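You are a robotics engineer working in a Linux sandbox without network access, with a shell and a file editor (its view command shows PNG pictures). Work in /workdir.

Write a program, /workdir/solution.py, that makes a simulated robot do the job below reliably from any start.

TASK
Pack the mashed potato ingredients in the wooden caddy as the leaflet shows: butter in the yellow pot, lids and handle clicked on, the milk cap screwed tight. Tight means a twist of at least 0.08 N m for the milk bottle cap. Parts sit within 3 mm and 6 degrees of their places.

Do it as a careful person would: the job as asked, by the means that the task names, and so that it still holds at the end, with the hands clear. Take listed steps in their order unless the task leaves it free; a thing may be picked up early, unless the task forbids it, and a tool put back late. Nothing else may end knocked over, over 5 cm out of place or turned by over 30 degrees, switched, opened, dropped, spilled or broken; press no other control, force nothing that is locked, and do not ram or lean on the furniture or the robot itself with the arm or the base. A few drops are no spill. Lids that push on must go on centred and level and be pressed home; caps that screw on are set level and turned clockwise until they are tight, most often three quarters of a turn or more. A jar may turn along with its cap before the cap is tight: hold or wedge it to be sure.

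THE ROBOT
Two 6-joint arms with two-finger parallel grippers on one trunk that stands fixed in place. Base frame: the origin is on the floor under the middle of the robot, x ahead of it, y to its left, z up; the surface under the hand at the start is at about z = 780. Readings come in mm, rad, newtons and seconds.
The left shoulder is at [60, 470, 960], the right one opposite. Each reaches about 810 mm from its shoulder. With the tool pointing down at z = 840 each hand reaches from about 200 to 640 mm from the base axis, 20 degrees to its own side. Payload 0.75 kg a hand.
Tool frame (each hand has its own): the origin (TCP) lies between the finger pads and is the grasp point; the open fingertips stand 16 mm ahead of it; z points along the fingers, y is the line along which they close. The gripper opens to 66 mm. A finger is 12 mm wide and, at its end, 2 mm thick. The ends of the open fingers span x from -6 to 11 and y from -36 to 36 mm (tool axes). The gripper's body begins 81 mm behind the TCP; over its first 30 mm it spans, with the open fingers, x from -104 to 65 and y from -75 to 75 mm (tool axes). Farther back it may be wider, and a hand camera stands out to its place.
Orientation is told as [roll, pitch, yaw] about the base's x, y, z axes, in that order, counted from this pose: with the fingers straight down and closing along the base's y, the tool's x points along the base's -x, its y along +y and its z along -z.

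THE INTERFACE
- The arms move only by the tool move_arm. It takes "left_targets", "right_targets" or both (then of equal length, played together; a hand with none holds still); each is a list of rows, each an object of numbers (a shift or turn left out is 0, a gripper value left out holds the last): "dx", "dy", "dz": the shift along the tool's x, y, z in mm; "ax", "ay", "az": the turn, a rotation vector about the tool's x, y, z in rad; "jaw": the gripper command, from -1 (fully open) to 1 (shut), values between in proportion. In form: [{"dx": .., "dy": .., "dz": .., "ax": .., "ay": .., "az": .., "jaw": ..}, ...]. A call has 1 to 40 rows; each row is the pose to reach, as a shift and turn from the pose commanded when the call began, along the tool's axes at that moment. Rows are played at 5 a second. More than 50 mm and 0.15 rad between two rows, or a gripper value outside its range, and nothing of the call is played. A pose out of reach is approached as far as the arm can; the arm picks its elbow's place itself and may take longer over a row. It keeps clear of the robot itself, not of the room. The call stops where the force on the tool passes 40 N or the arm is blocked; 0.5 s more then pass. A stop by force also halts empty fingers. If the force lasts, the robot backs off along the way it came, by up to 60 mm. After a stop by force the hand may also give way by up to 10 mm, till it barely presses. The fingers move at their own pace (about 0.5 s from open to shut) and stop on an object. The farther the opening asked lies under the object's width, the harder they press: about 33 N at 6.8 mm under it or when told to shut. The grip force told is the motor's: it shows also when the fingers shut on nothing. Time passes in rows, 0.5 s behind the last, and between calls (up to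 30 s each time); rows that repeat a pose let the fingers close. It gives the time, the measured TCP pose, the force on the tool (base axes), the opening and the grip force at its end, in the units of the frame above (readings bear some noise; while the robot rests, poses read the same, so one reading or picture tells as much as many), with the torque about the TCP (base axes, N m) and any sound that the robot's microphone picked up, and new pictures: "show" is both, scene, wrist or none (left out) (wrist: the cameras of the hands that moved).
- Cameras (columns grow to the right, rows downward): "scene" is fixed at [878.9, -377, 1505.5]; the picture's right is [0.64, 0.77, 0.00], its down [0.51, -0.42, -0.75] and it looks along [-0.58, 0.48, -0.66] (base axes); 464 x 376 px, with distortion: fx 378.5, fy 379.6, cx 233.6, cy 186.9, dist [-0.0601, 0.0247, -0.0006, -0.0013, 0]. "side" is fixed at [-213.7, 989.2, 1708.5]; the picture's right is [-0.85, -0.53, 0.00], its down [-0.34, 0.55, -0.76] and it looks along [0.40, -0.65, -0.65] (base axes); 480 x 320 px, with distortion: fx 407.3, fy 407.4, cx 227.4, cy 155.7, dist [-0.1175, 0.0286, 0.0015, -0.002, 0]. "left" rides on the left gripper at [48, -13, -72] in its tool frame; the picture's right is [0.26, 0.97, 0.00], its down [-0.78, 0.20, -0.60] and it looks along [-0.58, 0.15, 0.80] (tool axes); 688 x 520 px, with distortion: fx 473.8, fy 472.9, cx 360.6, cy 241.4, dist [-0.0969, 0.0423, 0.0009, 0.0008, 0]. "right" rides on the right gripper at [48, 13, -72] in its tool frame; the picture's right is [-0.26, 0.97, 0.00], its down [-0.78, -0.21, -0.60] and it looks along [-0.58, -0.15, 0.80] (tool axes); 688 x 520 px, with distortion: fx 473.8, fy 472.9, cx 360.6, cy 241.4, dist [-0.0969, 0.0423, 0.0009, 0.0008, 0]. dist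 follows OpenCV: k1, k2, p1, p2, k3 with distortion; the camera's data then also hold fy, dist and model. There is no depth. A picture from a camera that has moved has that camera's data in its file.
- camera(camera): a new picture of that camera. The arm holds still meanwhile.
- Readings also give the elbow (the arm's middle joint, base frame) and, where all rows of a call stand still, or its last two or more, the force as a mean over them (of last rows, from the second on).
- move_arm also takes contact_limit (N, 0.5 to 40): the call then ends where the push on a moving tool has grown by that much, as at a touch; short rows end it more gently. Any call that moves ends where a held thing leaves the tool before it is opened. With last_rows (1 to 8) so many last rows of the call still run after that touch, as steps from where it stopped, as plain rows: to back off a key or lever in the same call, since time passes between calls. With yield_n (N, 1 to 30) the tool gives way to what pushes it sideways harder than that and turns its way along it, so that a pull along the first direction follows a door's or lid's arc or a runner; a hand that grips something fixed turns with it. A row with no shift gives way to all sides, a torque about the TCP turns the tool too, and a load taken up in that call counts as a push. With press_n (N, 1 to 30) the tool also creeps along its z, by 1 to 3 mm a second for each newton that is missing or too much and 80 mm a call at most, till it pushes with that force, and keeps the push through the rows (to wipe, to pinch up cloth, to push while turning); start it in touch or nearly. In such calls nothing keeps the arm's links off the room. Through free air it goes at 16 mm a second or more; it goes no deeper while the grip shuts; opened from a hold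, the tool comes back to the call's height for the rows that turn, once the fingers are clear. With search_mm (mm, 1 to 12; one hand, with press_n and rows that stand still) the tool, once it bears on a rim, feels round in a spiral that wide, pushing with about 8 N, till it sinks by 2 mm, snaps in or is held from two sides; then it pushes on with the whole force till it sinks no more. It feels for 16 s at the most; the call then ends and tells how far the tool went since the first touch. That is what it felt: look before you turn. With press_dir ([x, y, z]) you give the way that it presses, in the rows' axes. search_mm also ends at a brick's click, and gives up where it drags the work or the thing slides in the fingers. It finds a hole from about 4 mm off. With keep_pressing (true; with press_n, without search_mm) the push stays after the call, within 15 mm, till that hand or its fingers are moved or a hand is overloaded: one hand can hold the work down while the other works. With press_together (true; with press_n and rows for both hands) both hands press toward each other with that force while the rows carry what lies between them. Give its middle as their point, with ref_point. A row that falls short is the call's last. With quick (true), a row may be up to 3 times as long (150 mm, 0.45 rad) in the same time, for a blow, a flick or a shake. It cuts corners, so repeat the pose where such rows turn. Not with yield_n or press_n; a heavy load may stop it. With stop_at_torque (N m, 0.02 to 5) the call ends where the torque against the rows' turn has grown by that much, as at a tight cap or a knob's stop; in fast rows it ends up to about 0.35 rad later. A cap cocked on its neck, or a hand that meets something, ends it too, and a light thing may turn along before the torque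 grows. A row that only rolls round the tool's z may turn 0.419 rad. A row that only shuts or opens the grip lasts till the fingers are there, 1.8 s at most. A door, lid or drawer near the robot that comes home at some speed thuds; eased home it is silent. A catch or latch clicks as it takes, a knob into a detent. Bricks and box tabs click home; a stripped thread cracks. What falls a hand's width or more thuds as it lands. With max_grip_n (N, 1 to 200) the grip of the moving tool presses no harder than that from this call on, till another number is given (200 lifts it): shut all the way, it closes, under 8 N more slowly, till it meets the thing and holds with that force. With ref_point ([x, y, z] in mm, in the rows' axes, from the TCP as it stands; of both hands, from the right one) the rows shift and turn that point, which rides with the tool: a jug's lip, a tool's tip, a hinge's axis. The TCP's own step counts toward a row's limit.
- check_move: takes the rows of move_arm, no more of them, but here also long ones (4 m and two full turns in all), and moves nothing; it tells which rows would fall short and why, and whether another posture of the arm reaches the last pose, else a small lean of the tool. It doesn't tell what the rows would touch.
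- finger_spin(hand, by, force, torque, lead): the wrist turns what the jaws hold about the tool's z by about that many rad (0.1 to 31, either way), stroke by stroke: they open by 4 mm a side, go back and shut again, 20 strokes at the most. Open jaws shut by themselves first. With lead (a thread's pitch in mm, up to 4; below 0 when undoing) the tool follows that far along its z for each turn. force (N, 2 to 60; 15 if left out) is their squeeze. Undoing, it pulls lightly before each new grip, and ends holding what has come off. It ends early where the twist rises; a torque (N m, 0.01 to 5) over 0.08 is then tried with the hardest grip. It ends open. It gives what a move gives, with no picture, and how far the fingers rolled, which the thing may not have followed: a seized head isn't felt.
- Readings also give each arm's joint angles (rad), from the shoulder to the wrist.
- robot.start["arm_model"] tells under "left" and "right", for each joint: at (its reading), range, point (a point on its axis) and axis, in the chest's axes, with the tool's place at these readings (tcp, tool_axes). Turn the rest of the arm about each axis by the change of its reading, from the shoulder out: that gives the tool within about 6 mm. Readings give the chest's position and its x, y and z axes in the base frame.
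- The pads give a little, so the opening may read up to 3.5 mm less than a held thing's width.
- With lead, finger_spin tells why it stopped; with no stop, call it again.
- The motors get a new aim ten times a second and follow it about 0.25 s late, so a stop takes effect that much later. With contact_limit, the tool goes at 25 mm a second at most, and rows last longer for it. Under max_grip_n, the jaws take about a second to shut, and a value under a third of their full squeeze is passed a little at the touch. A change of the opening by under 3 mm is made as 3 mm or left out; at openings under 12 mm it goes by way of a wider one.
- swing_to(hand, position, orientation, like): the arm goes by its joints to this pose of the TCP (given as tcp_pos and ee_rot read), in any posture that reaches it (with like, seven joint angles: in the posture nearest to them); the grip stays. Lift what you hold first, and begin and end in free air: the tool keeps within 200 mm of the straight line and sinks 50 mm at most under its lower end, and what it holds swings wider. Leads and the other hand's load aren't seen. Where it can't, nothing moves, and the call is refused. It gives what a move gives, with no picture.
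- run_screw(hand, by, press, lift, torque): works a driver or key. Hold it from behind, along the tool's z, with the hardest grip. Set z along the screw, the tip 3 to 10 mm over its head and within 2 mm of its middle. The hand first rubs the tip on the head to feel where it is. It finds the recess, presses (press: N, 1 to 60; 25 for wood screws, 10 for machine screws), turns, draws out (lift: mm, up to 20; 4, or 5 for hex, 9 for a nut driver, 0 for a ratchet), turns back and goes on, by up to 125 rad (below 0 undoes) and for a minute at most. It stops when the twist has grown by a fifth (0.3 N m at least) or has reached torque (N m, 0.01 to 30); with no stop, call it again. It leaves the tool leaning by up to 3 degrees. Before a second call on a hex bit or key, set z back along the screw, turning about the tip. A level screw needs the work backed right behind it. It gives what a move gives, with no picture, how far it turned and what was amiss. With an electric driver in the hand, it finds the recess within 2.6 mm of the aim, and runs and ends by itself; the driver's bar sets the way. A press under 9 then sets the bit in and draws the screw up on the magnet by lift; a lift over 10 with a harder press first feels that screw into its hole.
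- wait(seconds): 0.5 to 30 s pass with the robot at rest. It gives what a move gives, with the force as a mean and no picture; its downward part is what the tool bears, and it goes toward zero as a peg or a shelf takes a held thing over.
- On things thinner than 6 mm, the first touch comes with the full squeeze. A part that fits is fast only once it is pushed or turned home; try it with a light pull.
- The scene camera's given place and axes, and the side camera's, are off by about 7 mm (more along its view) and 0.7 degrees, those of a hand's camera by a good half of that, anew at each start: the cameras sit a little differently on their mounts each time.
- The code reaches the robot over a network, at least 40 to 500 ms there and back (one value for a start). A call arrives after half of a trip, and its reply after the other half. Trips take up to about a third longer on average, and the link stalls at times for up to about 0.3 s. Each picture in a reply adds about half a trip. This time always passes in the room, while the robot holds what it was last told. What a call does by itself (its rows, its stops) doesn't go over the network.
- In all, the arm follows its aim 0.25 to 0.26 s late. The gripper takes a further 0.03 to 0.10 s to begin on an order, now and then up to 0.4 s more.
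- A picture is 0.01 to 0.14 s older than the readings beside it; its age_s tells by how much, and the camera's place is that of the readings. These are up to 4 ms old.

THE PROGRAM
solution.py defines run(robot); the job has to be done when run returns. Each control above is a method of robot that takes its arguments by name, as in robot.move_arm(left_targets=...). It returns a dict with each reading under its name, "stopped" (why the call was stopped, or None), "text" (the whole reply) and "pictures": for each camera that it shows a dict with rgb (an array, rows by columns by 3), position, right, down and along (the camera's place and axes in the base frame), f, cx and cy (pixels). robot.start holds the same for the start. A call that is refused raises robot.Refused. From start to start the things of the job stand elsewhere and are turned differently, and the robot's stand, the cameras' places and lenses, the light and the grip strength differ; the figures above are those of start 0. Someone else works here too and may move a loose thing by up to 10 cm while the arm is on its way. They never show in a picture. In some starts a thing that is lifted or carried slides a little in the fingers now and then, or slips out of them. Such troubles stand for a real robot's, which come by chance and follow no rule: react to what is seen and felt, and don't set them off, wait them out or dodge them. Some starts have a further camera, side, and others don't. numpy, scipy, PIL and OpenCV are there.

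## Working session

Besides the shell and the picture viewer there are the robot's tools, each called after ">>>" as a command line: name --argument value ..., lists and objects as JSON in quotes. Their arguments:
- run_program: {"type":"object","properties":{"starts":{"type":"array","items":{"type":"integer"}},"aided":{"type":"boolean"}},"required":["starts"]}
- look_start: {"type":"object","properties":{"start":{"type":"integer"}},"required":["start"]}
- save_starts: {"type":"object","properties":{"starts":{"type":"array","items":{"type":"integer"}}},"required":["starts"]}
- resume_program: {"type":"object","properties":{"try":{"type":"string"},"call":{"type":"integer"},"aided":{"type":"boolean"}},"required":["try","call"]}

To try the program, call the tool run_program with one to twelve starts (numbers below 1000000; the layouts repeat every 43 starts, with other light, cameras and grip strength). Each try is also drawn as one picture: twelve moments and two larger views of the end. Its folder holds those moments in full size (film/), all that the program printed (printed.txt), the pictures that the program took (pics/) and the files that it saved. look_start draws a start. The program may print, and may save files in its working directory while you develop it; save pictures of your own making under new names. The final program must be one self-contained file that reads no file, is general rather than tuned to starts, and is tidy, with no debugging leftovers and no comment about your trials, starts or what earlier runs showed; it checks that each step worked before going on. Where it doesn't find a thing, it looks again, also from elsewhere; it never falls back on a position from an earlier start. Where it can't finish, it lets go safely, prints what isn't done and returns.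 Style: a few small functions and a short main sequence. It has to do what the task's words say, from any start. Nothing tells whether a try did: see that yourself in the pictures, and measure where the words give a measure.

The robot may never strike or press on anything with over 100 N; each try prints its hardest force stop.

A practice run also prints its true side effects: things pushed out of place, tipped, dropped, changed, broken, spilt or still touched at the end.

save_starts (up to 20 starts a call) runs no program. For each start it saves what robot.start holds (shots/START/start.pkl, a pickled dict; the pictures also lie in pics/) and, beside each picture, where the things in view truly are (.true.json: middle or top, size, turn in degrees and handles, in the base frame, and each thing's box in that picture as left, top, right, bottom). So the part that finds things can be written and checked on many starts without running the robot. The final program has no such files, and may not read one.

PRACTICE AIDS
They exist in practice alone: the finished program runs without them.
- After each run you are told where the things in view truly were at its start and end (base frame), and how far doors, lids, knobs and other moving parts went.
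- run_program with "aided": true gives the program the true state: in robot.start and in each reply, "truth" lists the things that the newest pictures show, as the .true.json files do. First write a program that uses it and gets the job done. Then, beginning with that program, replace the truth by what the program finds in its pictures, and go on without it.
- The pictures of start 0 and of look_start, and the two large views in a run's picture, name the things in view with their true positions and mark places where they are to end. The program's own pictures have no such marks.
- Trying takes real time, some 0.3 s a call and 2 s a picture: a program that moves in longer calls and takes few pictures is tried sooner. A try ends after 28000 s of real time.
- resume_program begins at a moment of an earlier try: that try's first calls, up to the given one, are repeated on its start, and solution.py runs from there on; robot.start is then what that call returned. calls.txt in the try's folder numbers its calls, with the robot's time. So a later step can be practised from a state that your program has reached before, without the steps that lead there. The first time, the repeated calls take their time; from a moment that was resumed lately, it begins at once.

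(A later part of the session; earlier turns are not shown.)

```bash
cd /workdir && cat src/a_geom.py src/b_model.py
```

```text
"""Packs the mash kit into its caddy, in the order of the leaflet.

All places are in the caddy's frame (mm): the origin lies under the caddy's middle on the board's top, x points away
from the robot, y to its left, z up. Each arm learns its own errors from pictures of the caddy and the board.
"""
from functools import cached_property, lru_cache, partial
from itertools import product

import cv2
import numpy as np
from scipy.spatial import ConvexHull
from scipy.spatial.transform import Rotation


# ---------------------------------------------------------------- poses

X, Y, Z = np.eye(3)
DOWN = np.diag([-1.0, 1.0, -1.0])


def turn(vector):
    return cv2.Rodrigues(np.asarray(vector, float))[0]


def pose(place=(0, 0, 0), axes=np.eye(3)):
    T = np.eye(4)
    T[:3, :3], T[:3, 3] = axes, place
    return T


def inverse(T):
    return pose(-T[:3, :3].T @ T[:3, 3], T[:3, :3].T)


def apply(T, points):
    return points @ T[:3, :3].T + T[:3, 3]


def from_twist(x):
    return pose(x[:3], turn(x[3:]))


def to_twist(T):
    return np.concatenate([T[:3, 3], Rotation.from_matrix(T[:3, :3]).as_rotvec()])


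def shifted(T, by):
    return pose(T[:3, 3] + by, T[:3, :3])


def between(A, B, share):
    return A @ from_twist(to_twist(inverse(A) @ B) * share)


def unit(v):
    return v / (np.linalg.norm(v, axis=-1, keepdims=True) + 1e-12)


def angle_between(a, b):
    return np.arccos(np.clip(unit(a) @ unit(b), -1, 1))


def spread(*deviations):
    return np.diag(np.square(deviations))


def in_outer_frame(T, covariance):
    """A twist's covariance in the frame T, told in the frame that T is given in."""
    R = T[:3, :3]
    A = np.block([[R, np.cross(T[:3, 3], R.T).T], [np.zeros((3, 3)), R]])
    return A @ covariance @ A.T


def slopes(function, x, steps):
    """The Jacobian of a pose-valued function, as twists in the outer frame."""
    back = inverse(function(x))
    return np.array([to_twist(function(x + d) @ back) / step for d, step in zip(np.diag(steps), steps)]).T


# ---------------------------------------------------------------- shapes

class Solid:
    """A convex body, for hiding and for collisions."""

    def __init__(self, corners):
        self.corners = np.array(corners, float)
        hull = ConvexHull(self.corners)
        self.planes = hull.equations[np.unique(hull.equations.round(4), axis=0, return_index=True)[1]]
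        self.facets = self.corners[hull.simplices]

    def dots(self, gap):
        """Points on the surface, about that far apart."""
        found = [self.corners]
        for facet in self.facets:
            n = int(np.linalg.norm(facet - np.roll(facet, 1, axis=0), axis=1).max() / gap) + 1
            found.append(np.array([(i, j, n - i - j) for i in range(n + 1) for j in range(n + 1 - i)]) @ facet / n)
        found = np.vstack(found)
        return found[np.unique(np.round(found / gap), axis=0, return_index=True)[1]]

    def distance(self, points):
        return (points @ self.planes[:, :3].T + self.planes[:, 3]).max(-1)

    def hides(self, eye, points, grown):
        a = self.planes[:, :3] @ eye + self.planes[:, 3] - grown
        b = points @ self.planes[:, :3].T + self.planes[:, 3] - grown
        t = a / (a - b + 1e-12)
        enter = np.where((a > 0) & (b < 0), t, 0).max(1)
        leave = np.where((a < 0) & (b > 0), t, 1).min(1)
        return (enter < leave) & ~((a > 0) & (b > 0)).any(1)


class Shape:
    """Solids, edge samples (point, direction) and the cones whose outlines show as edges."""

    def __init__(self, solids=(), lines=(), cones=()):
        self.solids, self.lines, self.cones = list(solids), list(lines), list(cones)

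    def __add__(self, other):
        return Shape(self.solids + other.solids, self.lines + other.lines, self.cones + other.cones)

    def edges(self, eye):
        found = list(self.lines)
        for T, r0, z0, r1, z1 in self.cones:
            x, y, z = apply(inverse(T), eye)
            cosine = (r0 + (r1 - r0) / (z1 - z0) * (z - z0)) / max(np.hypot(x, y), 1e-6)
            for side in (1, -1) if abs(cosine) < 1 else ():
                angle = np.arctan2(y, x) + side * np.arccos(cosine)
                out = np.array([np.cos(angle), np.sin(angle), 0])
                found.append(line(apply(T, r0 * out + z0 * Z), apply(T, r1 * out + z1 * Z), 3))
        return np.vstack(found)

    def hides(self, eye, points, grown=-0.4):
        hidden = np.zeros(len(points), bool)
        for solid in self.solids:
            hidden |= solid.hides(eye, points, grown)
        return hidden

    def clearance(self, points, enough):
        """The least distance to the points, or `enough` if it is more."""
        for solid in self.solids:
            near = ((points > solid.corners.min(0) - enough) & (points < solid.corners.max(0) + enough)).all(1)
            enough = solid.distance(points[near]).min(initial=enough)
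        return enough

    def dots(self, gap):
        return np.vstack([solid.dots(gap) for solid in self.solids])


def clearance(points, bodies, enough=15.0):
    """The least distance between points and (shape, pose) pairs, or `enough` if it is more."""
    for shape, T in bodies:
        own = apply(T, np.vstack([solid.corners for solid in shape.solids]))
        near = ((points > own.min(0) - enough) & (points < own.max(0) + enough)).all(1)
        if near.any():
            enough = shape.clearance(apply(inverse(T), points[near]), enough)
    return enough


def line(a, b, gap):
    a, b = np.array(a, float), np.array(b, float)
    n = max(int(np.linalg.norm(b - a) / gap), 1)
    return np.c_[a + np.outer((np.arange(n) + 0.5) / n, b - a), np.tile(unit(b - a), (n, 1))]


def circle(radius, z, n, T=np.eye(4)):
    angle = np.arange(n) * 2 * np.pi / n
    out = np.c_[np.cos(angle), np.sin(angle), np.zeros(n)]
    return np.c_[apply(T, radius * out + z * Z), np.cross(Z, out) @ T[:3, :3].T]


def corners(xs, ys, zs):
    return np.array([[x, y, z] for x in xs for y in ys for z in zs], float)


def frame(xs, ys, z, gap):
    ring = corners(xs, ys, [z])[[0, 1, 3, 2]]
    return [line(a, b, gap) for a, b in zip(ring, np.roll(ring, 1, axis=0))]


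def block(xs, ys, zs):
    return Shape([Solid(corners(xs, ys, zs))])


def box(xs, ys, zs, gap=3):
    uprights = [line(c, [c[0], c[1], zs[1]], gap) for c in corners(xs, ys, zs[:1])]
    return block(xs, ys, zs) + Shape(lines=frame(xs, ys, zs[0], gap) + frame(xs, ys, zs[1], gap) + uprights)


def prism(outline, ys):
    """A solid from an outline of (x, z) pairs."""
    return Shape([Solid([[x, y, z] for x, z in outline for y in ys])])


def turned(profile, rims, T=np.eye(4)):
    """A body of revolution from (radius, height) pairs; rims are the circles that show as edges."""
    shape = Shape(lines=[circle(r, z, int(10 + 1.4 * r), T) for r, z in rims])
    for (r0, z0), (r1, z1) in zip(profile, profile[1:]):
        if z1 > z0:
            ends = np.vstack([circle(r0, z0, 16, T), circle(r1, z1, 16, T)])[:, :3]
            shape += Shape([Solid(ends)], cones=[(T, r0, z0, r1, z1)])
    return shape


# ---------------------------------------------------------------- the kit and the gripper

BOARD_X, BOARD_Y, TABLE = (-115.2, 175.2), (-420, 420), -12
WALL_TOP, FLOOR, SOCKET_Y, POST_X = 32.8, 7, 125.4, 145
DIVIDER_XS, DIVIDER_Y = (142.5, 97.5, 52.5), -280
OPEN, PAD = 66.0, np.array([3.6, 0, 10])


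def caddy_shape():
    outer, inner = ((-79.2, 79.2), (-116.3, 116.3)), ((-71.3, 71.3), (-108.4, 108.4))
    shape = Shape(lines=frame(*outer, WALL_TOP, 5) + frame(*inner, WALL_TOP, 6) + frame(*outer, 0.4, 7))
    shape.lines += [line(c, c + WALL_TOP * Z, 5) for c in corners(*outer, [0])]
    shape.lines += [circle(15.9, 15, 20, pose([-36.5, y, 0])) for y in (-57, -91.3)]
    shape += block(*outer, (0, FLOOR))
    for side in (1, -1):
        shape += block((side * inner[0][1], side * outer[0][1]), outer[1], (0, WALL_TOP))
        shape += block(outer[0], (side * inner[1][1], side * outer[1][1]), (0, WALL_TOP))
        shape += turned([(9.6, 0), (9.6, 33.2)], [(9.6, 33.2)], pose([0, side * SOCKET_Y, 0]))
    return shape


def board_shape():
    shape = block(BOARD_X, BOARD_Y, (TABLE, -1.9)) + Shape(lines=frame(BOARD_X, BOARD_Y, -1.9, 8))
    for side in (1, -1):
        shape += turned([(10.9, 0), (10.9, 27)], [(10.9, 27), (10.9, 0.3)], pose([POST_X, side * SOCKET_Y, 0]))
    return shape


def room_shape():
    """What else the hands must keep clear of: the tops, the dividers' holders and the things behind the board."""
    shape = block(BOARD_X, BOARD_Y, (TABLE, 0)) + block((-900, 900), (-900, 900), (-200, TABLE))
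    for x, y in product(DIVIDER_XS, (-55, 55)):
        shape += block((x - 10, x + 10), (DIVIDER_Y + y - 8, DIVIDER_Y + y + 8), (0, 13))
    shape += prism([(190, TABLE), (350, 250), (500, 250), (500, TABLE)], (10, 450))
    return shape + block((235, 600), (-430, 10), (TABLE, 150)) + block((205, 600), (-750, -425), (TABLE, 120))


@lru_cache(maxsize=None)
def finger_shape(gap):
    """Both fingers in the tool's frame."""
    blade = [[8.5, 0, 15.9], [-1.2, 0, 15.9], [8.5, 2.2, 15.9], [-1.2, 2.2, 15.9], [-23.4, 6.1, -45],
             [17, 19.4, -25], [17, 4, -25], [-30, 8, -64], [21, 35, -64], [-30, 35, -64]]
    knuckle = [[x, y, z] for y in (4, 24) for x, z in ((16, -33), (22, -40), (25, -50), (24, -80), (-30, -80))]
    shape = Shape()
    for side in (1, -1):
        own = [(np.array(points) + gap / 2 * Y) * [1, side, 1] for points in (blade, knuckle)]
        outline = [line(own[0][a], own[0][b], 2) for a, b in ((1, 4), (2, 5), (0, 1))]
        shape += Shape([Solid(points) for points in own], outline)
    return shape


@lru_cache(maxsize=None)
def finger_dots(gap):
    return finger_shape(gap).dots(6)


PALM = (block((-35, 35), (-80, 80), (-116, -77)) + block((42, 74), (-28, 28), (-96, -61))
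        + prism([(-119, -116), (-106, -88), (-35, -106), (-35, -140), (-66, -148)], (-29, 29))
        + block((-40, 40), (-40, 40), (-225, -116)))
FOREARM = block((-45, 45), (-45, 45), (-330, 0))
PALM_DOTS, FOREARM_DOTS = PALM.dots(13), FOREARM.dots(30)
SCENE, ROOM = caddy_shape() + board_shape(), room_shape()


class Part:
    """A loose thing. Its frame has the origin in the middle of its foot; pose is None while it is not found."""

    squeeze, seat, spin_step = 200, None, np.pi / 12

    def __init__(self, name, shape, side, place, hold):
        self.name, self.shape, self.side, self.place = name, shape, side, place
        self.hold, self.width = hold
        self.pose, self.dots = None, shape.dots(6)
        self.height = self.dots[:, 2].max()

    @property
    def goal(self):
        return self.place if self.seat is None else self.seat.pose @ self.place

    @property
    def body(self):
        return self.shape, self.pose

    def grips(self):
        """Pairs of a cost and a pose of the tool in the part's frame."""
        return [(0, grip_pose(self.hold * Z, 0, tilt)) for tilt in TILTS]

    def twins(self, T):
        """The poses in which the part looks as it does at T."""
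        return T @ np.array([pose(axes=turn(spin * Z)) for spin in np.arange(0, 6.28, self.spin_step)])


class Round(Part):
    """A turned part; paint gives colours by stretches of its profile, as (radius, height, radius, height, colour)."""

    def __init__(self, name, kind, colour, side, place, seat=None, squeeze=200):
        profile, rims, paint, hold = ROUND_KINDS[kind]
        super().__init__(name, turned(profile, rims), side, pose(place), (hold, 2 * profile[0][0]))
        self.kind, self.profile, self.rims, self.seat, self.squeeze = kind, profile, rims, seat, squeeze
        self.paint = [(*stretch[:4], stretch[4] or colour) for stretch in paint]


class Cube(Round):
    """The butter: sought like a round part, fitted and gripped by its faces."""

    spin_step = np.pi / 2

    def __init__(self, name, seat):
        super().__init__(name, "cube", "butter", 1, (0, 0, 4), seat, squeeze=4)
        self.shape, self.width = box((-12.5, 12.5), (-12.5, 12.5), (0, 25)), 25


class Divider(Part):
    """A slotted plate that runs along its own x; it starts in its holder."""

    spin_step = np.pi

    def __init__(self, name, half, slots, start_x, place):
        ends = [-half] + [slot + side * 3.25 for slot in slots for side in (-1, 1)] + [half]
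        shape = block((-half, half), (-2.5, 2.5), (0, 19) if slots[0] else (19, 38))
        for xs in zip(ends[::2], ends[1::2]):
            shape += box(xs, (-2.5, 2.5), (0, 37.6), 4)
        super().__init__(name, shape, -1, place, (29, 5))
        self.half, self.slots = half, slots
        self.pose = pose([start_x, DIVIDER_Y, 0], turn(np.pi / 2 * Z))

    def grips(self):
        spots = [x for x in range(-60, 61, 10) if abs(x) < self.half - 15 and min(abs(x - np.array(self.slots))) > 12]
        return [((x / 60) ** 2, grip_pose([x, 0, self.hold], 0, tilt)) for x in spots for tilt in TILTS]


class Handle(Part):
    """The bow of steel tube; it runs along its own x and starts in its posts."""

    spin_step = np.pi

    def __init__(self):
        bar = pose([0, 0, 138], turn(np.pi / 2 * Y))
        shape = turned([(8.8, -48), (8.8, 48)], [], bar)
        for side in (1, -1):
            shape += turned([(3.9, 4), (3.9, 116)], [], pose([side * SOCKET_Y, 0, 0]))
            shape += turned(sorted([(3.9, side * 50), (3.9, side * 105)]), [], bar)
            shape += Shape([Solid(corners([side * 103], (-4, 4), (134, 142)).tolist()
                                  + corners([side * 121, side * 129], (-4, 4), (114, 132)).tolist())])
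        across = turn(np.pi / 2 * Z)
        super().__init__("handle", shape, -1, pose([0, 0, 0], across), (138, 17.6))
        self.pose = pose([POST_X, 0, 0], across)

    def grips(self):
        return [(0, grip_pose(self.hold * Z, roll, tilt)) for tilt in TILTS[::2] for roll in TILTS[::2]]


TILTS = np.radians(np.arange(-70, 71, 5))
ROUND_KINDS = {
    "pot": ([(25, 0), (25, 54), (23.5, 55.8)], [(24.8, 0.5), (25, 28.1), (25, 44.6), (25.1, 54.1), (21.6, 55.8)],
            [(25, 3, 25, 25, "white"), (25, 31, 25, 42, None), (25, 33, 25, 40, None), (25, 47, 25, 53, "white")], 44),
    "lid": ([(27.9, 0), (27.9, 11.2)], [(27.9, 0), (27.8, 11.2)], [(28, 3, 28, 9, None), (24, 12, 8, 12, None)], 8),
    "cube": ([(14, 0), (14, 25)], [(14, 0), (14, 25)], [(13, 5, 13, 20, None), (9, 25, 3, 25, None)], 21),
    "bottle": ([(24.2, 0), (24.2, 60), (21.6, 67.5), (19, 72), (12.8, 76), (12.8, 91)],
               [(24.2, 2.1), (24.2, 32.7), (24.2, 55.4), (12.7, 91)],
               [(24, 6, 24, 28, "white"), (24, 36, 24, 52, None), (23, 62, 16, 74, "white"), (9, 91, 3, 91, "white")], 50),
    "cap": ([(17.4, 0), (17.4, 13.7)], [(17, 0), (17.4, 13.7)], [(17, 3, 17, 11, None), (14, 14, 4, 14, None)], 9),
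    "shaker": ([(14, 0), (14, 56.3), (11.6, 56.3), (11.6, 61), (9.8, 63.2)], [(14, 1.1), (14, 56.3), (9.7, 63.2)],
               [(14, 5, 14, 25, None), (14, 30, 14, 52, None), (8, 63, 3, 63, None)], 45),
    "top": ([(14.3, 0), (14.3, 8), (12.6, 10.5)], [(14.3, 1), (14.3, 8), (11.5, 10.5)], [(11, 10, 4, 10, None)], 7.5),
}


def grip_pose(point, roll, tilt):
    """The tool's pose with its pads on a point, closing along y; a tilt above zero lowers the camera's side."""
    return pose(point, turn(roll * X) @ turn(-tilt * Y) @ DOWN) @ pose(-PAD)


def kit():
    """The parts in the order of the leaflet."""
    dividers = [Divider("long divider", 108, [-37, 37], DIVIDER_XS[0], pose([0, 0, FLOOR], turn(np.pi / 2 * Z))),
                Divider("left short divider", 71, [0], DIVIDER_XS[2], pose([0, 37, FLOOR])),
                Divider("right short divider", 71, [0], DIVIDER_XS[1], pose([0, -37, FLOOR]))]
    cells = {"yellow": (37, 0), "green": (-37, 0), "blue": (37, 74), "purple": (-37, 74)}
    pots = {colour: Round(colour + " pot", "pot", colour, 1, (*cell, FLOOR)) for colour, cell in cells.items()}
    lids = [Round(colour + " lid", "lid", colour, 1, (0, 0, 47), pot) for colour, pot in pots.items()]
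    bottle = Round("milk bottle", "bottle", "red", -1, (37, -74, FLOOR))
    shakers = [Round("salt", "shaker", "white", -1, (-36.7, -57, FLOOR)),
               Round("pepper", "shaker", "dark", -1, (-36.7, -91.2, FLOOR))]
    tops = [Round(shaker.name + " top", "top", "steel", -1, (0, 0, 56.5), shaker) for shaker in shakers]
    return [*dividers, *pots.values(), Cube("butter", pots["yellow"]), *lids, bottle,
            Round("milk cap", "cap", "red", -1, (0, 0, 80), bottle), *shakers, *tops, Handle()]
```

```bash
cd /workdir && cat src/c_view.py src/d_arm.py
```

```text
# ---------------------------------------------------------------- pictures

WOOD = np.array([0.16, -0.33, 5.1])
COLOURS = {  # log(red / green), log(blue / green) and log(green), less those of the board: middle and spread
    "green": ((-0.72, -0.36, -0.3), (0.22, 0.16, 0.8)), "blue": ((-0.66, 0.74, -0.5), (0.2, 0.2, 0.8)),
    "purple": ((0.2, 0.86, -0.8), (0.13, 0.2, 0.8)), "yellow": ((0.05, -1.15, 0), (0.12, 0.42, 0.8)),
    "red": ((0.88, 0.02, -1), (0.22, 0.16, 0.8)), "white": ((-0.12, 0.25, 0.15), (0.08, 0.14, 0.5)),
    "dark": ((-0.1, 0.25, -1.1), (0.1, 0.14, 0.4)), "butter": ((-0.1, -0.13, 0.3), (0.055, 0.13, 0.3)),
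    "steel": ((-0.14, 0.3, -0.4), (0.09, 0.14, 0.8)),
}


class View:
    """One picture of a hand's camera, with the camera's pose and the fingers that stand in front of it."""

    def __init__(self, picture, mount, gap):
        self.rgb = picture["rgb"]
        self.size = np.array(self.rgb.shape[1::-1])
        self.focal = np.array([picture["f"], picture.get("fy", picture["f"])])
        self.centre = np.array([picture["cx"], picture["cy"]])
        self.lens = np.array(picture.get("dist", np.zeros(5)))
        self.pose, self.mount, self.gap = np.eye(4), mount, gap
        self.fingers = finger_shape(gap)
        self.covers, self.wood, self.mask, self.maps = [], WOOD, 1, {}
        logs = np.log(cv2.GaussianBlur(self.rgb.astype(np.float32), (0, 0), 0.7) + 30)
        grey = logs.mean(2, keepdims=True)
        self.layers = np.dstack([0.6 * grey, 2 * (logs - grey)])
        logs = np.log(cv2.pyrDown(self.rgb.astype(np.float32)) + 8)
        self.tints = np.dstack([logs[..., ::2] - logs[..., 1:2], logs[..., 1]])

    def pixels(self, points):
        """Where points in the camera's frame fall in the picture."""
        x = points[..., :2] / np.maximum(points[..., 2:], 1e-3)
        r2 = np.minimum((x * x).sum(-1, keepdims=True), 4)
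        k1, k2, p1, p2 = self.lens[:4]
        skew = 2 * (x[..., :1] * p2 + x[..., 1:] * p1)
        return (x * (1 + k1 * r2 + k2 * r2 * r2 + skew) + r2 * [p2, p1]) * self.focal + self.centre

    def frames(self, points):
        uv = self.pixels(points)
        return (points[..., 2] > 15) & ((uv > 4) & (uv < self.size - 5)).all(-1)

    def sees(self, points, bodies):
        """Which points lie in the picture, hidden neither by the fingers nor by the (shape, pose) pairs."""
        seen = self.frames(apply(inverse(self.pose), points))
        for shape, T, grown in [(self.fingers, self.pose @ inverse(self.mount), 0.7)] + [(*b, -0.4) for b in bodies]:
            back = inverse(T)
            seen[seen] = ~shape.hides(apply(back, self.pose[:3, 3]), apply(back, points[seen]), grown)
        return seen

    def cells(self, points):
        """Rows and columns, in the maps of half size, of points in the camera's frame."""
        uv = np.clip(self.pixels(points) / 2 + 0.5, 0, self.size / 2 - 1).astype(int)
        return uv[..., 1], uv[..., 0]

    def sample(self, layer, points):
        return layer[self.cells(points)] * self.frames(points)

    def clear(self, bodies=()):
        """A map of half size: 0 where the fingers or the (shape, pose) pairs are, else 1."""
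        mask = np.ones(self.tints.shape[:2], np.uint8)
        for shape, T in [(self.fingers, self.pose @ inverse(self.mount)), *bodies]:
            for solid in shape.solids:
                points = apply(inverse(self.pose) @ T, solid.dots(15) if shape is self.fingers else solid.corners)
                points = points[points[:, 2] > np.maximum(np.hypot(*points[:, :2].T) / 2, 5)]
                if len(points) > 2:
                    cv2.fillConvexPoly(mask, cv2.convexHull((self.pixels(points) / 2).astype(np.int32)), 0)
        return cv2.erode(mask, np.ones((3, 3), np.uint8))

    @cached_property
    def edge_maps(self):
        """Maps of half size that tell, for eight directions, whether an edge that runs that way is near."""
        dx, dy = (cv2.Sobel(self.layers, -1, k, 1 - k, scale=0.25) for k in (1, 0))
        whole, maps = np.linalg.norm(np.dstack([dx, dy]), axis=2), []
        for angle in np.arange(8) * np.pi / 8:
            slope = np.linalg.norm(dy * np.float32(np.cos(angle)) - dx * np.float32(np.sin(angle)), axis=2)
            strong = np.clip(slope / 0.06 - 0.25, 0, 1) * (slope > 0.9 * whole)
            maps.append(cv2.pyrDown(cv2.dilate(cv2.blur(strong, (2, 2)), np.ones((5, 5), np.uint8))))
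        return np.array(maps)

    def evidence(self, colour, points, tangents):
        """How much the picture has of a colour, or of an "edge" along the tangents, at points; and which it shows."""
        cells = self.cells(points)
        seen = self.frames(points) * self.mask[cells]
        if colour == "edge":
            along = tangents[..., :2] * points[..., 2:] - points[..., :2] * tangents[..., 2:]
            ways = np.round(np.arctan2(along[..., 1], along[..., 0]) * 8 / np.pi).astype(int) % 8
            return self.edge_maps[(ways, *cells)], seen
        if colour not in self.maps:
            middle, width = COLOURS[colour]
            self.maps[colour] = np.exp(-0.5 * (((self.tints - self.wood - middle) / width) ** 2).sum(2))
        return self.maps[colour][cells], seen

    def balance(self, bodies):
        """Takes the board's colour as the measure for all others, if enough of it shows."""
        spots = corners(range(-105, 170, 15), [y for y in range(-410, 411, 15) if abs(y) > 140], [0])
        spots = spots[self.sees(spots, bodies)]
        tints = self.tints[self.cells(apply(inverse(self.pose), spots))]
        tints = tints[(np.abs(tints - WOOD) < (0.2, 0.22, 0.7)).all(1)]
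        if len(tints) > 40:
            self.wood = np.median(tints, axis=0)

    def outline(self, T, edges):
        """Pixels and normals of edge samples whose frame is T, seen from the camera."""
        points = apply(T, edges[:, :3])
        uv = self.pixels(points)
        along = unit(self.pixels(points + 0.1 * edges[:, 3:] @ T[:3, :3].T) - uv)
        return uv, along[:, ::-1] * [1, -1]

    def steps(self, uv, normals, reach):
        """The four strongest steps of colour along each normal: their offsets and strengths."""
        offsets = np.arange(-reach - 2, reach + 3)
        profile = 0
        for aside in range(-2, 3):
            at = (uv[:, None] + offsets[:, None] * normals[:, None] + aside * normals[:, None, ::-1] * [1, -1])
            profile += cv2.remap(self.layers, at.astype(np.float32), None, cv2.INTER_LINEAR,
                                 borderMode=cv2.BORDER_REPLICATE) / 5
        slope = np.linalg.norm(profile[:, 2:] - profile[:, :-2], axis=2)
        a, b, c = slope[:, :-2], slope[:, 1:-1], slope[:, 2:]
        peaks = np.where((b >= a) & (b > c), b, 0)
        exact = offsets[2:-2] + np.clip(0.5 * (a - c) / np.minimum(a - 2 * b + c, -1e-6), -0.5, 0.5)
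        best = np.argsort(-peaks, axis=1)[:, :4]
        return np.take_along_axis(exact, best, 1), np.take_along_axis(peaks, best, 1)


class Match:
    """The edges of a shape that one view shows, with the steps of colour near them."""

    def __init__(self, view, shape, T, bodies, width, hidden=True):
        self.view = view
        edges = shape.edges(apply(inverse(T), view.pose[:3, 3]))
        points = apply(T, edges[:, :3])
        seen = view.sees(points, [(shape, T)] + bodies) if hidden else view.frames(apply(inverse(view.pose), points))
        self.points = edges[seen, :3]
        if seen.any():
            self.uv, self.normals = view.outline(inverse(view.pose) @ T, edges[seen])
            self.offsets, self.strengths = view.steps(self.uv, self.normals, int(2 + 1.8 * width))

    def pull(self, T, width):
        """Jacobian, residuals (pixels) and weights for a twist in the shape's frame."""
        own = inverse(self.view.pose) @ T
        points = apply(own, self.points)
        uv = self.view.pixels(points)
        gradient = np.stack([((self.view.pixels(points + 0.01 * axis) - uv) * self.normals).sum(1) * 100
                             for axis in own[:3, :3].T], axis=1)
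        misses = self.offsets - ((uv - self.uv) * self.normals).sum(1, keepdims=True)
        merit = np.minimum(self.strengths / 0.1, 1) ** 2 * np.exp(-0.5 * (misses / width) ** 2)
        pick = np.arange(len(uv)), merit.argmax(1)
        return np.c_[gradient, np.cross(self.points, gradient)], misses[pick], merit[pick]


class Fit:
    """The pose near a guess at which a shape's edges best lie on those of the views."""

    def __init__(self, shape, guess, doubt, views, bodies=(), widths=(4, 2, 1), start=None, hidden=True):
        self.pose, prior = guess if start is None else start, np.linalg.inv(doubt)
        for width in widths:
            matches = [Match(view, shape, self.pose, list(bodies) + view.covers, width, hidden) for view in views]
            matches = [match for match in matches if len(match.points)]
            self.count, self.quality, self.knowledge = 0, 0.0, np.zeros((6, 6))
            for _ in range(4 if matches else 0):
                J, misses, merit = map(np.concatenate, zip(*(match.pull(self.pose, width) for match in matches)))
                weighted = J.T * merit / (width ** 2 + 2 * misses ** 2)
                self.count, self.quality, self.knowledge = len(merit), merit.mean(), weighted @ J
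                pull = weighted @ misses + prior @ to_twist(inverse(self.pose) @ guess)
                self.pose = self.pose @ from_twist(np.linalg.solve(self.knowledge + prior, pull))
        self.doubt = np.linalg.inv(self.knowledge + prior)


# ---------------------------------------------------------------- the arms

CADDY_GUESS = np.array([420.0, 0, 792])
SLACK = np.array([2.0, 13.0, 5.0, 2.0, 3.5, 3.0]) / 1000
ERROR_SIZES = np.array([40, 40, 8, 0.012, 0.012, 0.08, 0.04, 0.04, 0.06, 0.06, 0.07, 1, 1, 1.5, 0.004, 0.004])
VIEW_NOISE = spread(0.4, 0.4, 0.5, 0.0015, 0.0015, 0.001)


class Arm:
    """An arm in terms of its read joint angles, and the errors that lead from these to its true pose."""

    def __init__(self, robot, hand):
        self.robot, self.hand, self.side = robot, hand, 1 if hand == "left" else -1
        model = robot.start["arm_model"][hand]
        points = np.array(model["point"] + [model["tcp"]])[[1, 3, 5, 7]]
        self.shoulder = points[0] + robot.start["chest position"]
        self.lengths = np.linalg.norm(np.diff(points, axis=0), axis=1)
        self.base, self.errors, self.error_doubt = pose(self.shoulder - CADDY_GUESS), np.zeros(16), spread(*ERROR_SIZES)
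        self.sightings, self.play, self.held, self.grasp = [], np.zeros(6), None, np.eye(4)
        self.read(robot.start)
        picture = robot.start["pictures"][hand]
        axes = Rotation.from_matrix(np.array([picture[key] for key in ("right", "down", "along")]).T).as_matrix()
        self.mount = inverse(self.tool) @ pose(picture["position"] - CADDY_GUESS, axes)

    def read(self, reply):
        axes = Rotation.from_euler("xyz", reply[self.hand + "_ee_rot"]).as_matrix() @ DOWN
        self.joints = self.solve(pose(reply[self.hand + "_tcp_pos"] - self.shoulder, axes))
        self.gap, self.reply = reply[self.hand + "_finger_gap"], reply

    # kinematics

    def chain(self, q):
        """The tool's pose from the shoulder, for joint angles counted from the arm standing straight up."""
        swivel = turn(q[0] * Z)
        upper, fore = swivel @ turn(q[1] * Y), swivel @ turn((q[1] + q[2]) * Y)
        tool = fore @ turn(q[3] * Z) @ turn(q[4] * Y) @ turn(q[5] * Z)
        return pose(self.lengths @ [upper[:, 2], fore[:, 2], tool[:, 2]], tool)

    def solve(self, T):
        a, b, c = self.lengths
        wrist = T[:3, 3] - c * T[:3, 2]
        elbow = np.arccos(np.clip((wrist @ wrist - a * a - b * b) / (2 * a * b), -1, 1))
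        swivel = np.arctan2(wrist[1], wrist[0])
        lean = np.arctan2(np.hypot(*wrist[:2]), wrist[2]) - np.arctan2(b * np.sin(elbow), a + b * np.cos(elbow))
        R = (turn(swivel * Z) @ turn((lean + elbow) * Y)).T @ T[:3, :3]
        return np.array([swivel, lean, elbow, np.arctan2(R[1, 2], R[0, 2]), np.arccos(np.clip(R[2, 2], -1, 1)),
                         np.arctan2(R[2, 1], -R[2, 0])])

    def true(self, q, errors=None):
        e = self.errors if errors is None else errors
        return self.base @ pose(e[:3], turn([e[3], e[4], 0])) @ self.chain(q + e[5:11]) @ from_twist([*e[11:], 0])

    def angles(self, T):
        """The readings at which the tool truly is at T."""
        e = self.errors
        root = self.base @ pose(e[:3], turn([e[3], e[4], 0]))
        return self.solve(inverse(root) @ T @ inverse(from_twist([*e[11:], 0]))) - e[5:11]

    @property
    def tool(self):
        return self.true(self.joints)

    def forearm(self, q):
        wrist = self.true(q) @ pose(-self.lengths[2] * Z)
        return wrist @ pose(axes=(turn(q[3] * Z) @ turn(q[4] * Y) @ turn(q[5] * Z)).T)

    @property
    def bodies(self):
        return [(PALM + finger_shape(round(self.gap)), self.tool), (FOREARM, self.forearm(self.joints))]

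    def dots(self, q):
        """Points on the forearm, the hand and what it holds."""
        own = [PALM_DOTS, finger_dots(round(self.gap))] + ([apply(self.grasp, self.held.dots)] if self.held else [])
        return np.vstack([apply(self.true(q), np.vstack(own)), apply(self.forearm(q), FOREARM_DOTS)])

    def room(self, q):
        """How far (rad) a posture lies inside the joints' ranges and away from the stretched arm and wrist."""
        elbow = min(q[2], q[2] + self.errors[7])
        return min(elbow - 0.3, 2.8 - q[2], 1.38 - q[1], 2.2 - abs(q[0]), 1.5 - abs(q[3]), q[4] - 0.3,
                   2.15 - q[4], 2.95 - abs(q[5]))

    # calibration

    def learn(self, camera, knowledge):
        """Takes in where the camera truly is and fits the arm's errors to all such sightings."""
        weight = knowledge @ np.linalg.inv(np.eye(6) + in_outer_frame(camera, VIEW_NOISE) @ knowledge)
        self.sightings.append((self.joints, inverse(camera @ inverse(self.mount)), weight))
        for _ in range(3 if len(self.sightings) < 5 else 1):
            normal = np.diag(ERROR_SIZES ** -2.0)
            pull = -normal @ self.errors
            for q, back, weight in self.sightings:
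                J = slopes(lambda e: self.true(q, e), self.errors, ERROR_SIZES / 1000)
                miss = to_twist(self.true(q) @ back)
                weighted = J.T @ weight / (1 + (len(self.sightings) > 4) * (miss @ weight @ miss) / 30)
                normal, pull = normal + weighted @ J, pull - weighted @ miss
            self.errors, self.error_doubt = self.errors + np.linalg.solve(normal, pull), np.linalg.inv(normal)

    def camera_doubt(self):
        J = slopes(lambda e: self.true(self.joints, e), self.errors, ERROR_SIZES / 1000)
        return J @ self.error_doubt @ J.T + in_outer_frame(self.tool @ self.mount, VIEW_NOISE)

    def snap(self):
        self.read(self.robot.move_arm(**{self.hand + "_targets": [{}]}, show="wrist"))
        view = View(self.reply["pictures"][self.hand], self.mount, self.gap)
        view.pose = self.tool @ self.mount
        return view

    # motion

    def play_rows(self, path, gap=None, **options):
        """Plays read joint angles as rows; a joint that turns back is first led through its friction's slack."""
        start, play, last = self.joints, self.play, self.joints
        back, rows = inverse(self.chain(start + play * SLACK)), []
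        for q in path:
            play = np.where(np.abs(q - last) > 1e-4, np.clip(play + (q - last) / 0.0015, -1, 1), play)
            shift = to_twist(back @ self.chain(q + play * SLACK))
            rows.append(dict(zip(("dx", "dy", "dz", "ax", "ay", "az"), map(float, shift))))
            last = q
        if gap is not None:
            rows = [dict(row, jaw=float(np.clip(1 - 2 * gap / OPEN, -1, 1))) for row in rows]
        self.read(self.robot.move_arm(**{self.hand + "_targets": rows}, **options))
        self.play = play
        return self.reply

    def follow(self, path, **options):
        for first in range(0, len(path), 24):
            if self.play_rows(path[first:first + 24], **options)["stopped"]:
                return False
        return True

    def arc(self, start, goal, pace=1.0):
        """A smooth way through joint space."""
        poses = [self.chain(start + share * (goal - start)) for share in np.linspace(0, 1, 9)]
        moves = np.array([to_twist(inverse(A) @ B) for A, B in zip(poses, poses[1:])])
        worst = max(np.linalg.norm(moves[:, :3], axis=1).max() / 36, np.linalg.norm(moves[:, 3:], axis=1).max() / 0.11)
        t = np.linspace(0, 1, int(8 * 1.3 * worst / pace) + 3)[1:]
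        eased = t - 0.3 * np.sin(2 * np.pi * t) / (2 * np.pi)
        return [start + share * (goal - start) for share in eased]

    def straight(self, T, step):
        """A straight way for the tool, in rows of so many mm."""
        start = self.tool
        move = to_twist(inverse(start) @ T)
        n = int(max(np.linalg.norm(move[:3]), 300 * np.linalg.norm(move[3:])) / step) + 1
        return [self.angles(between(start, T, k / n)) for k in range(1, n + 1)]
```

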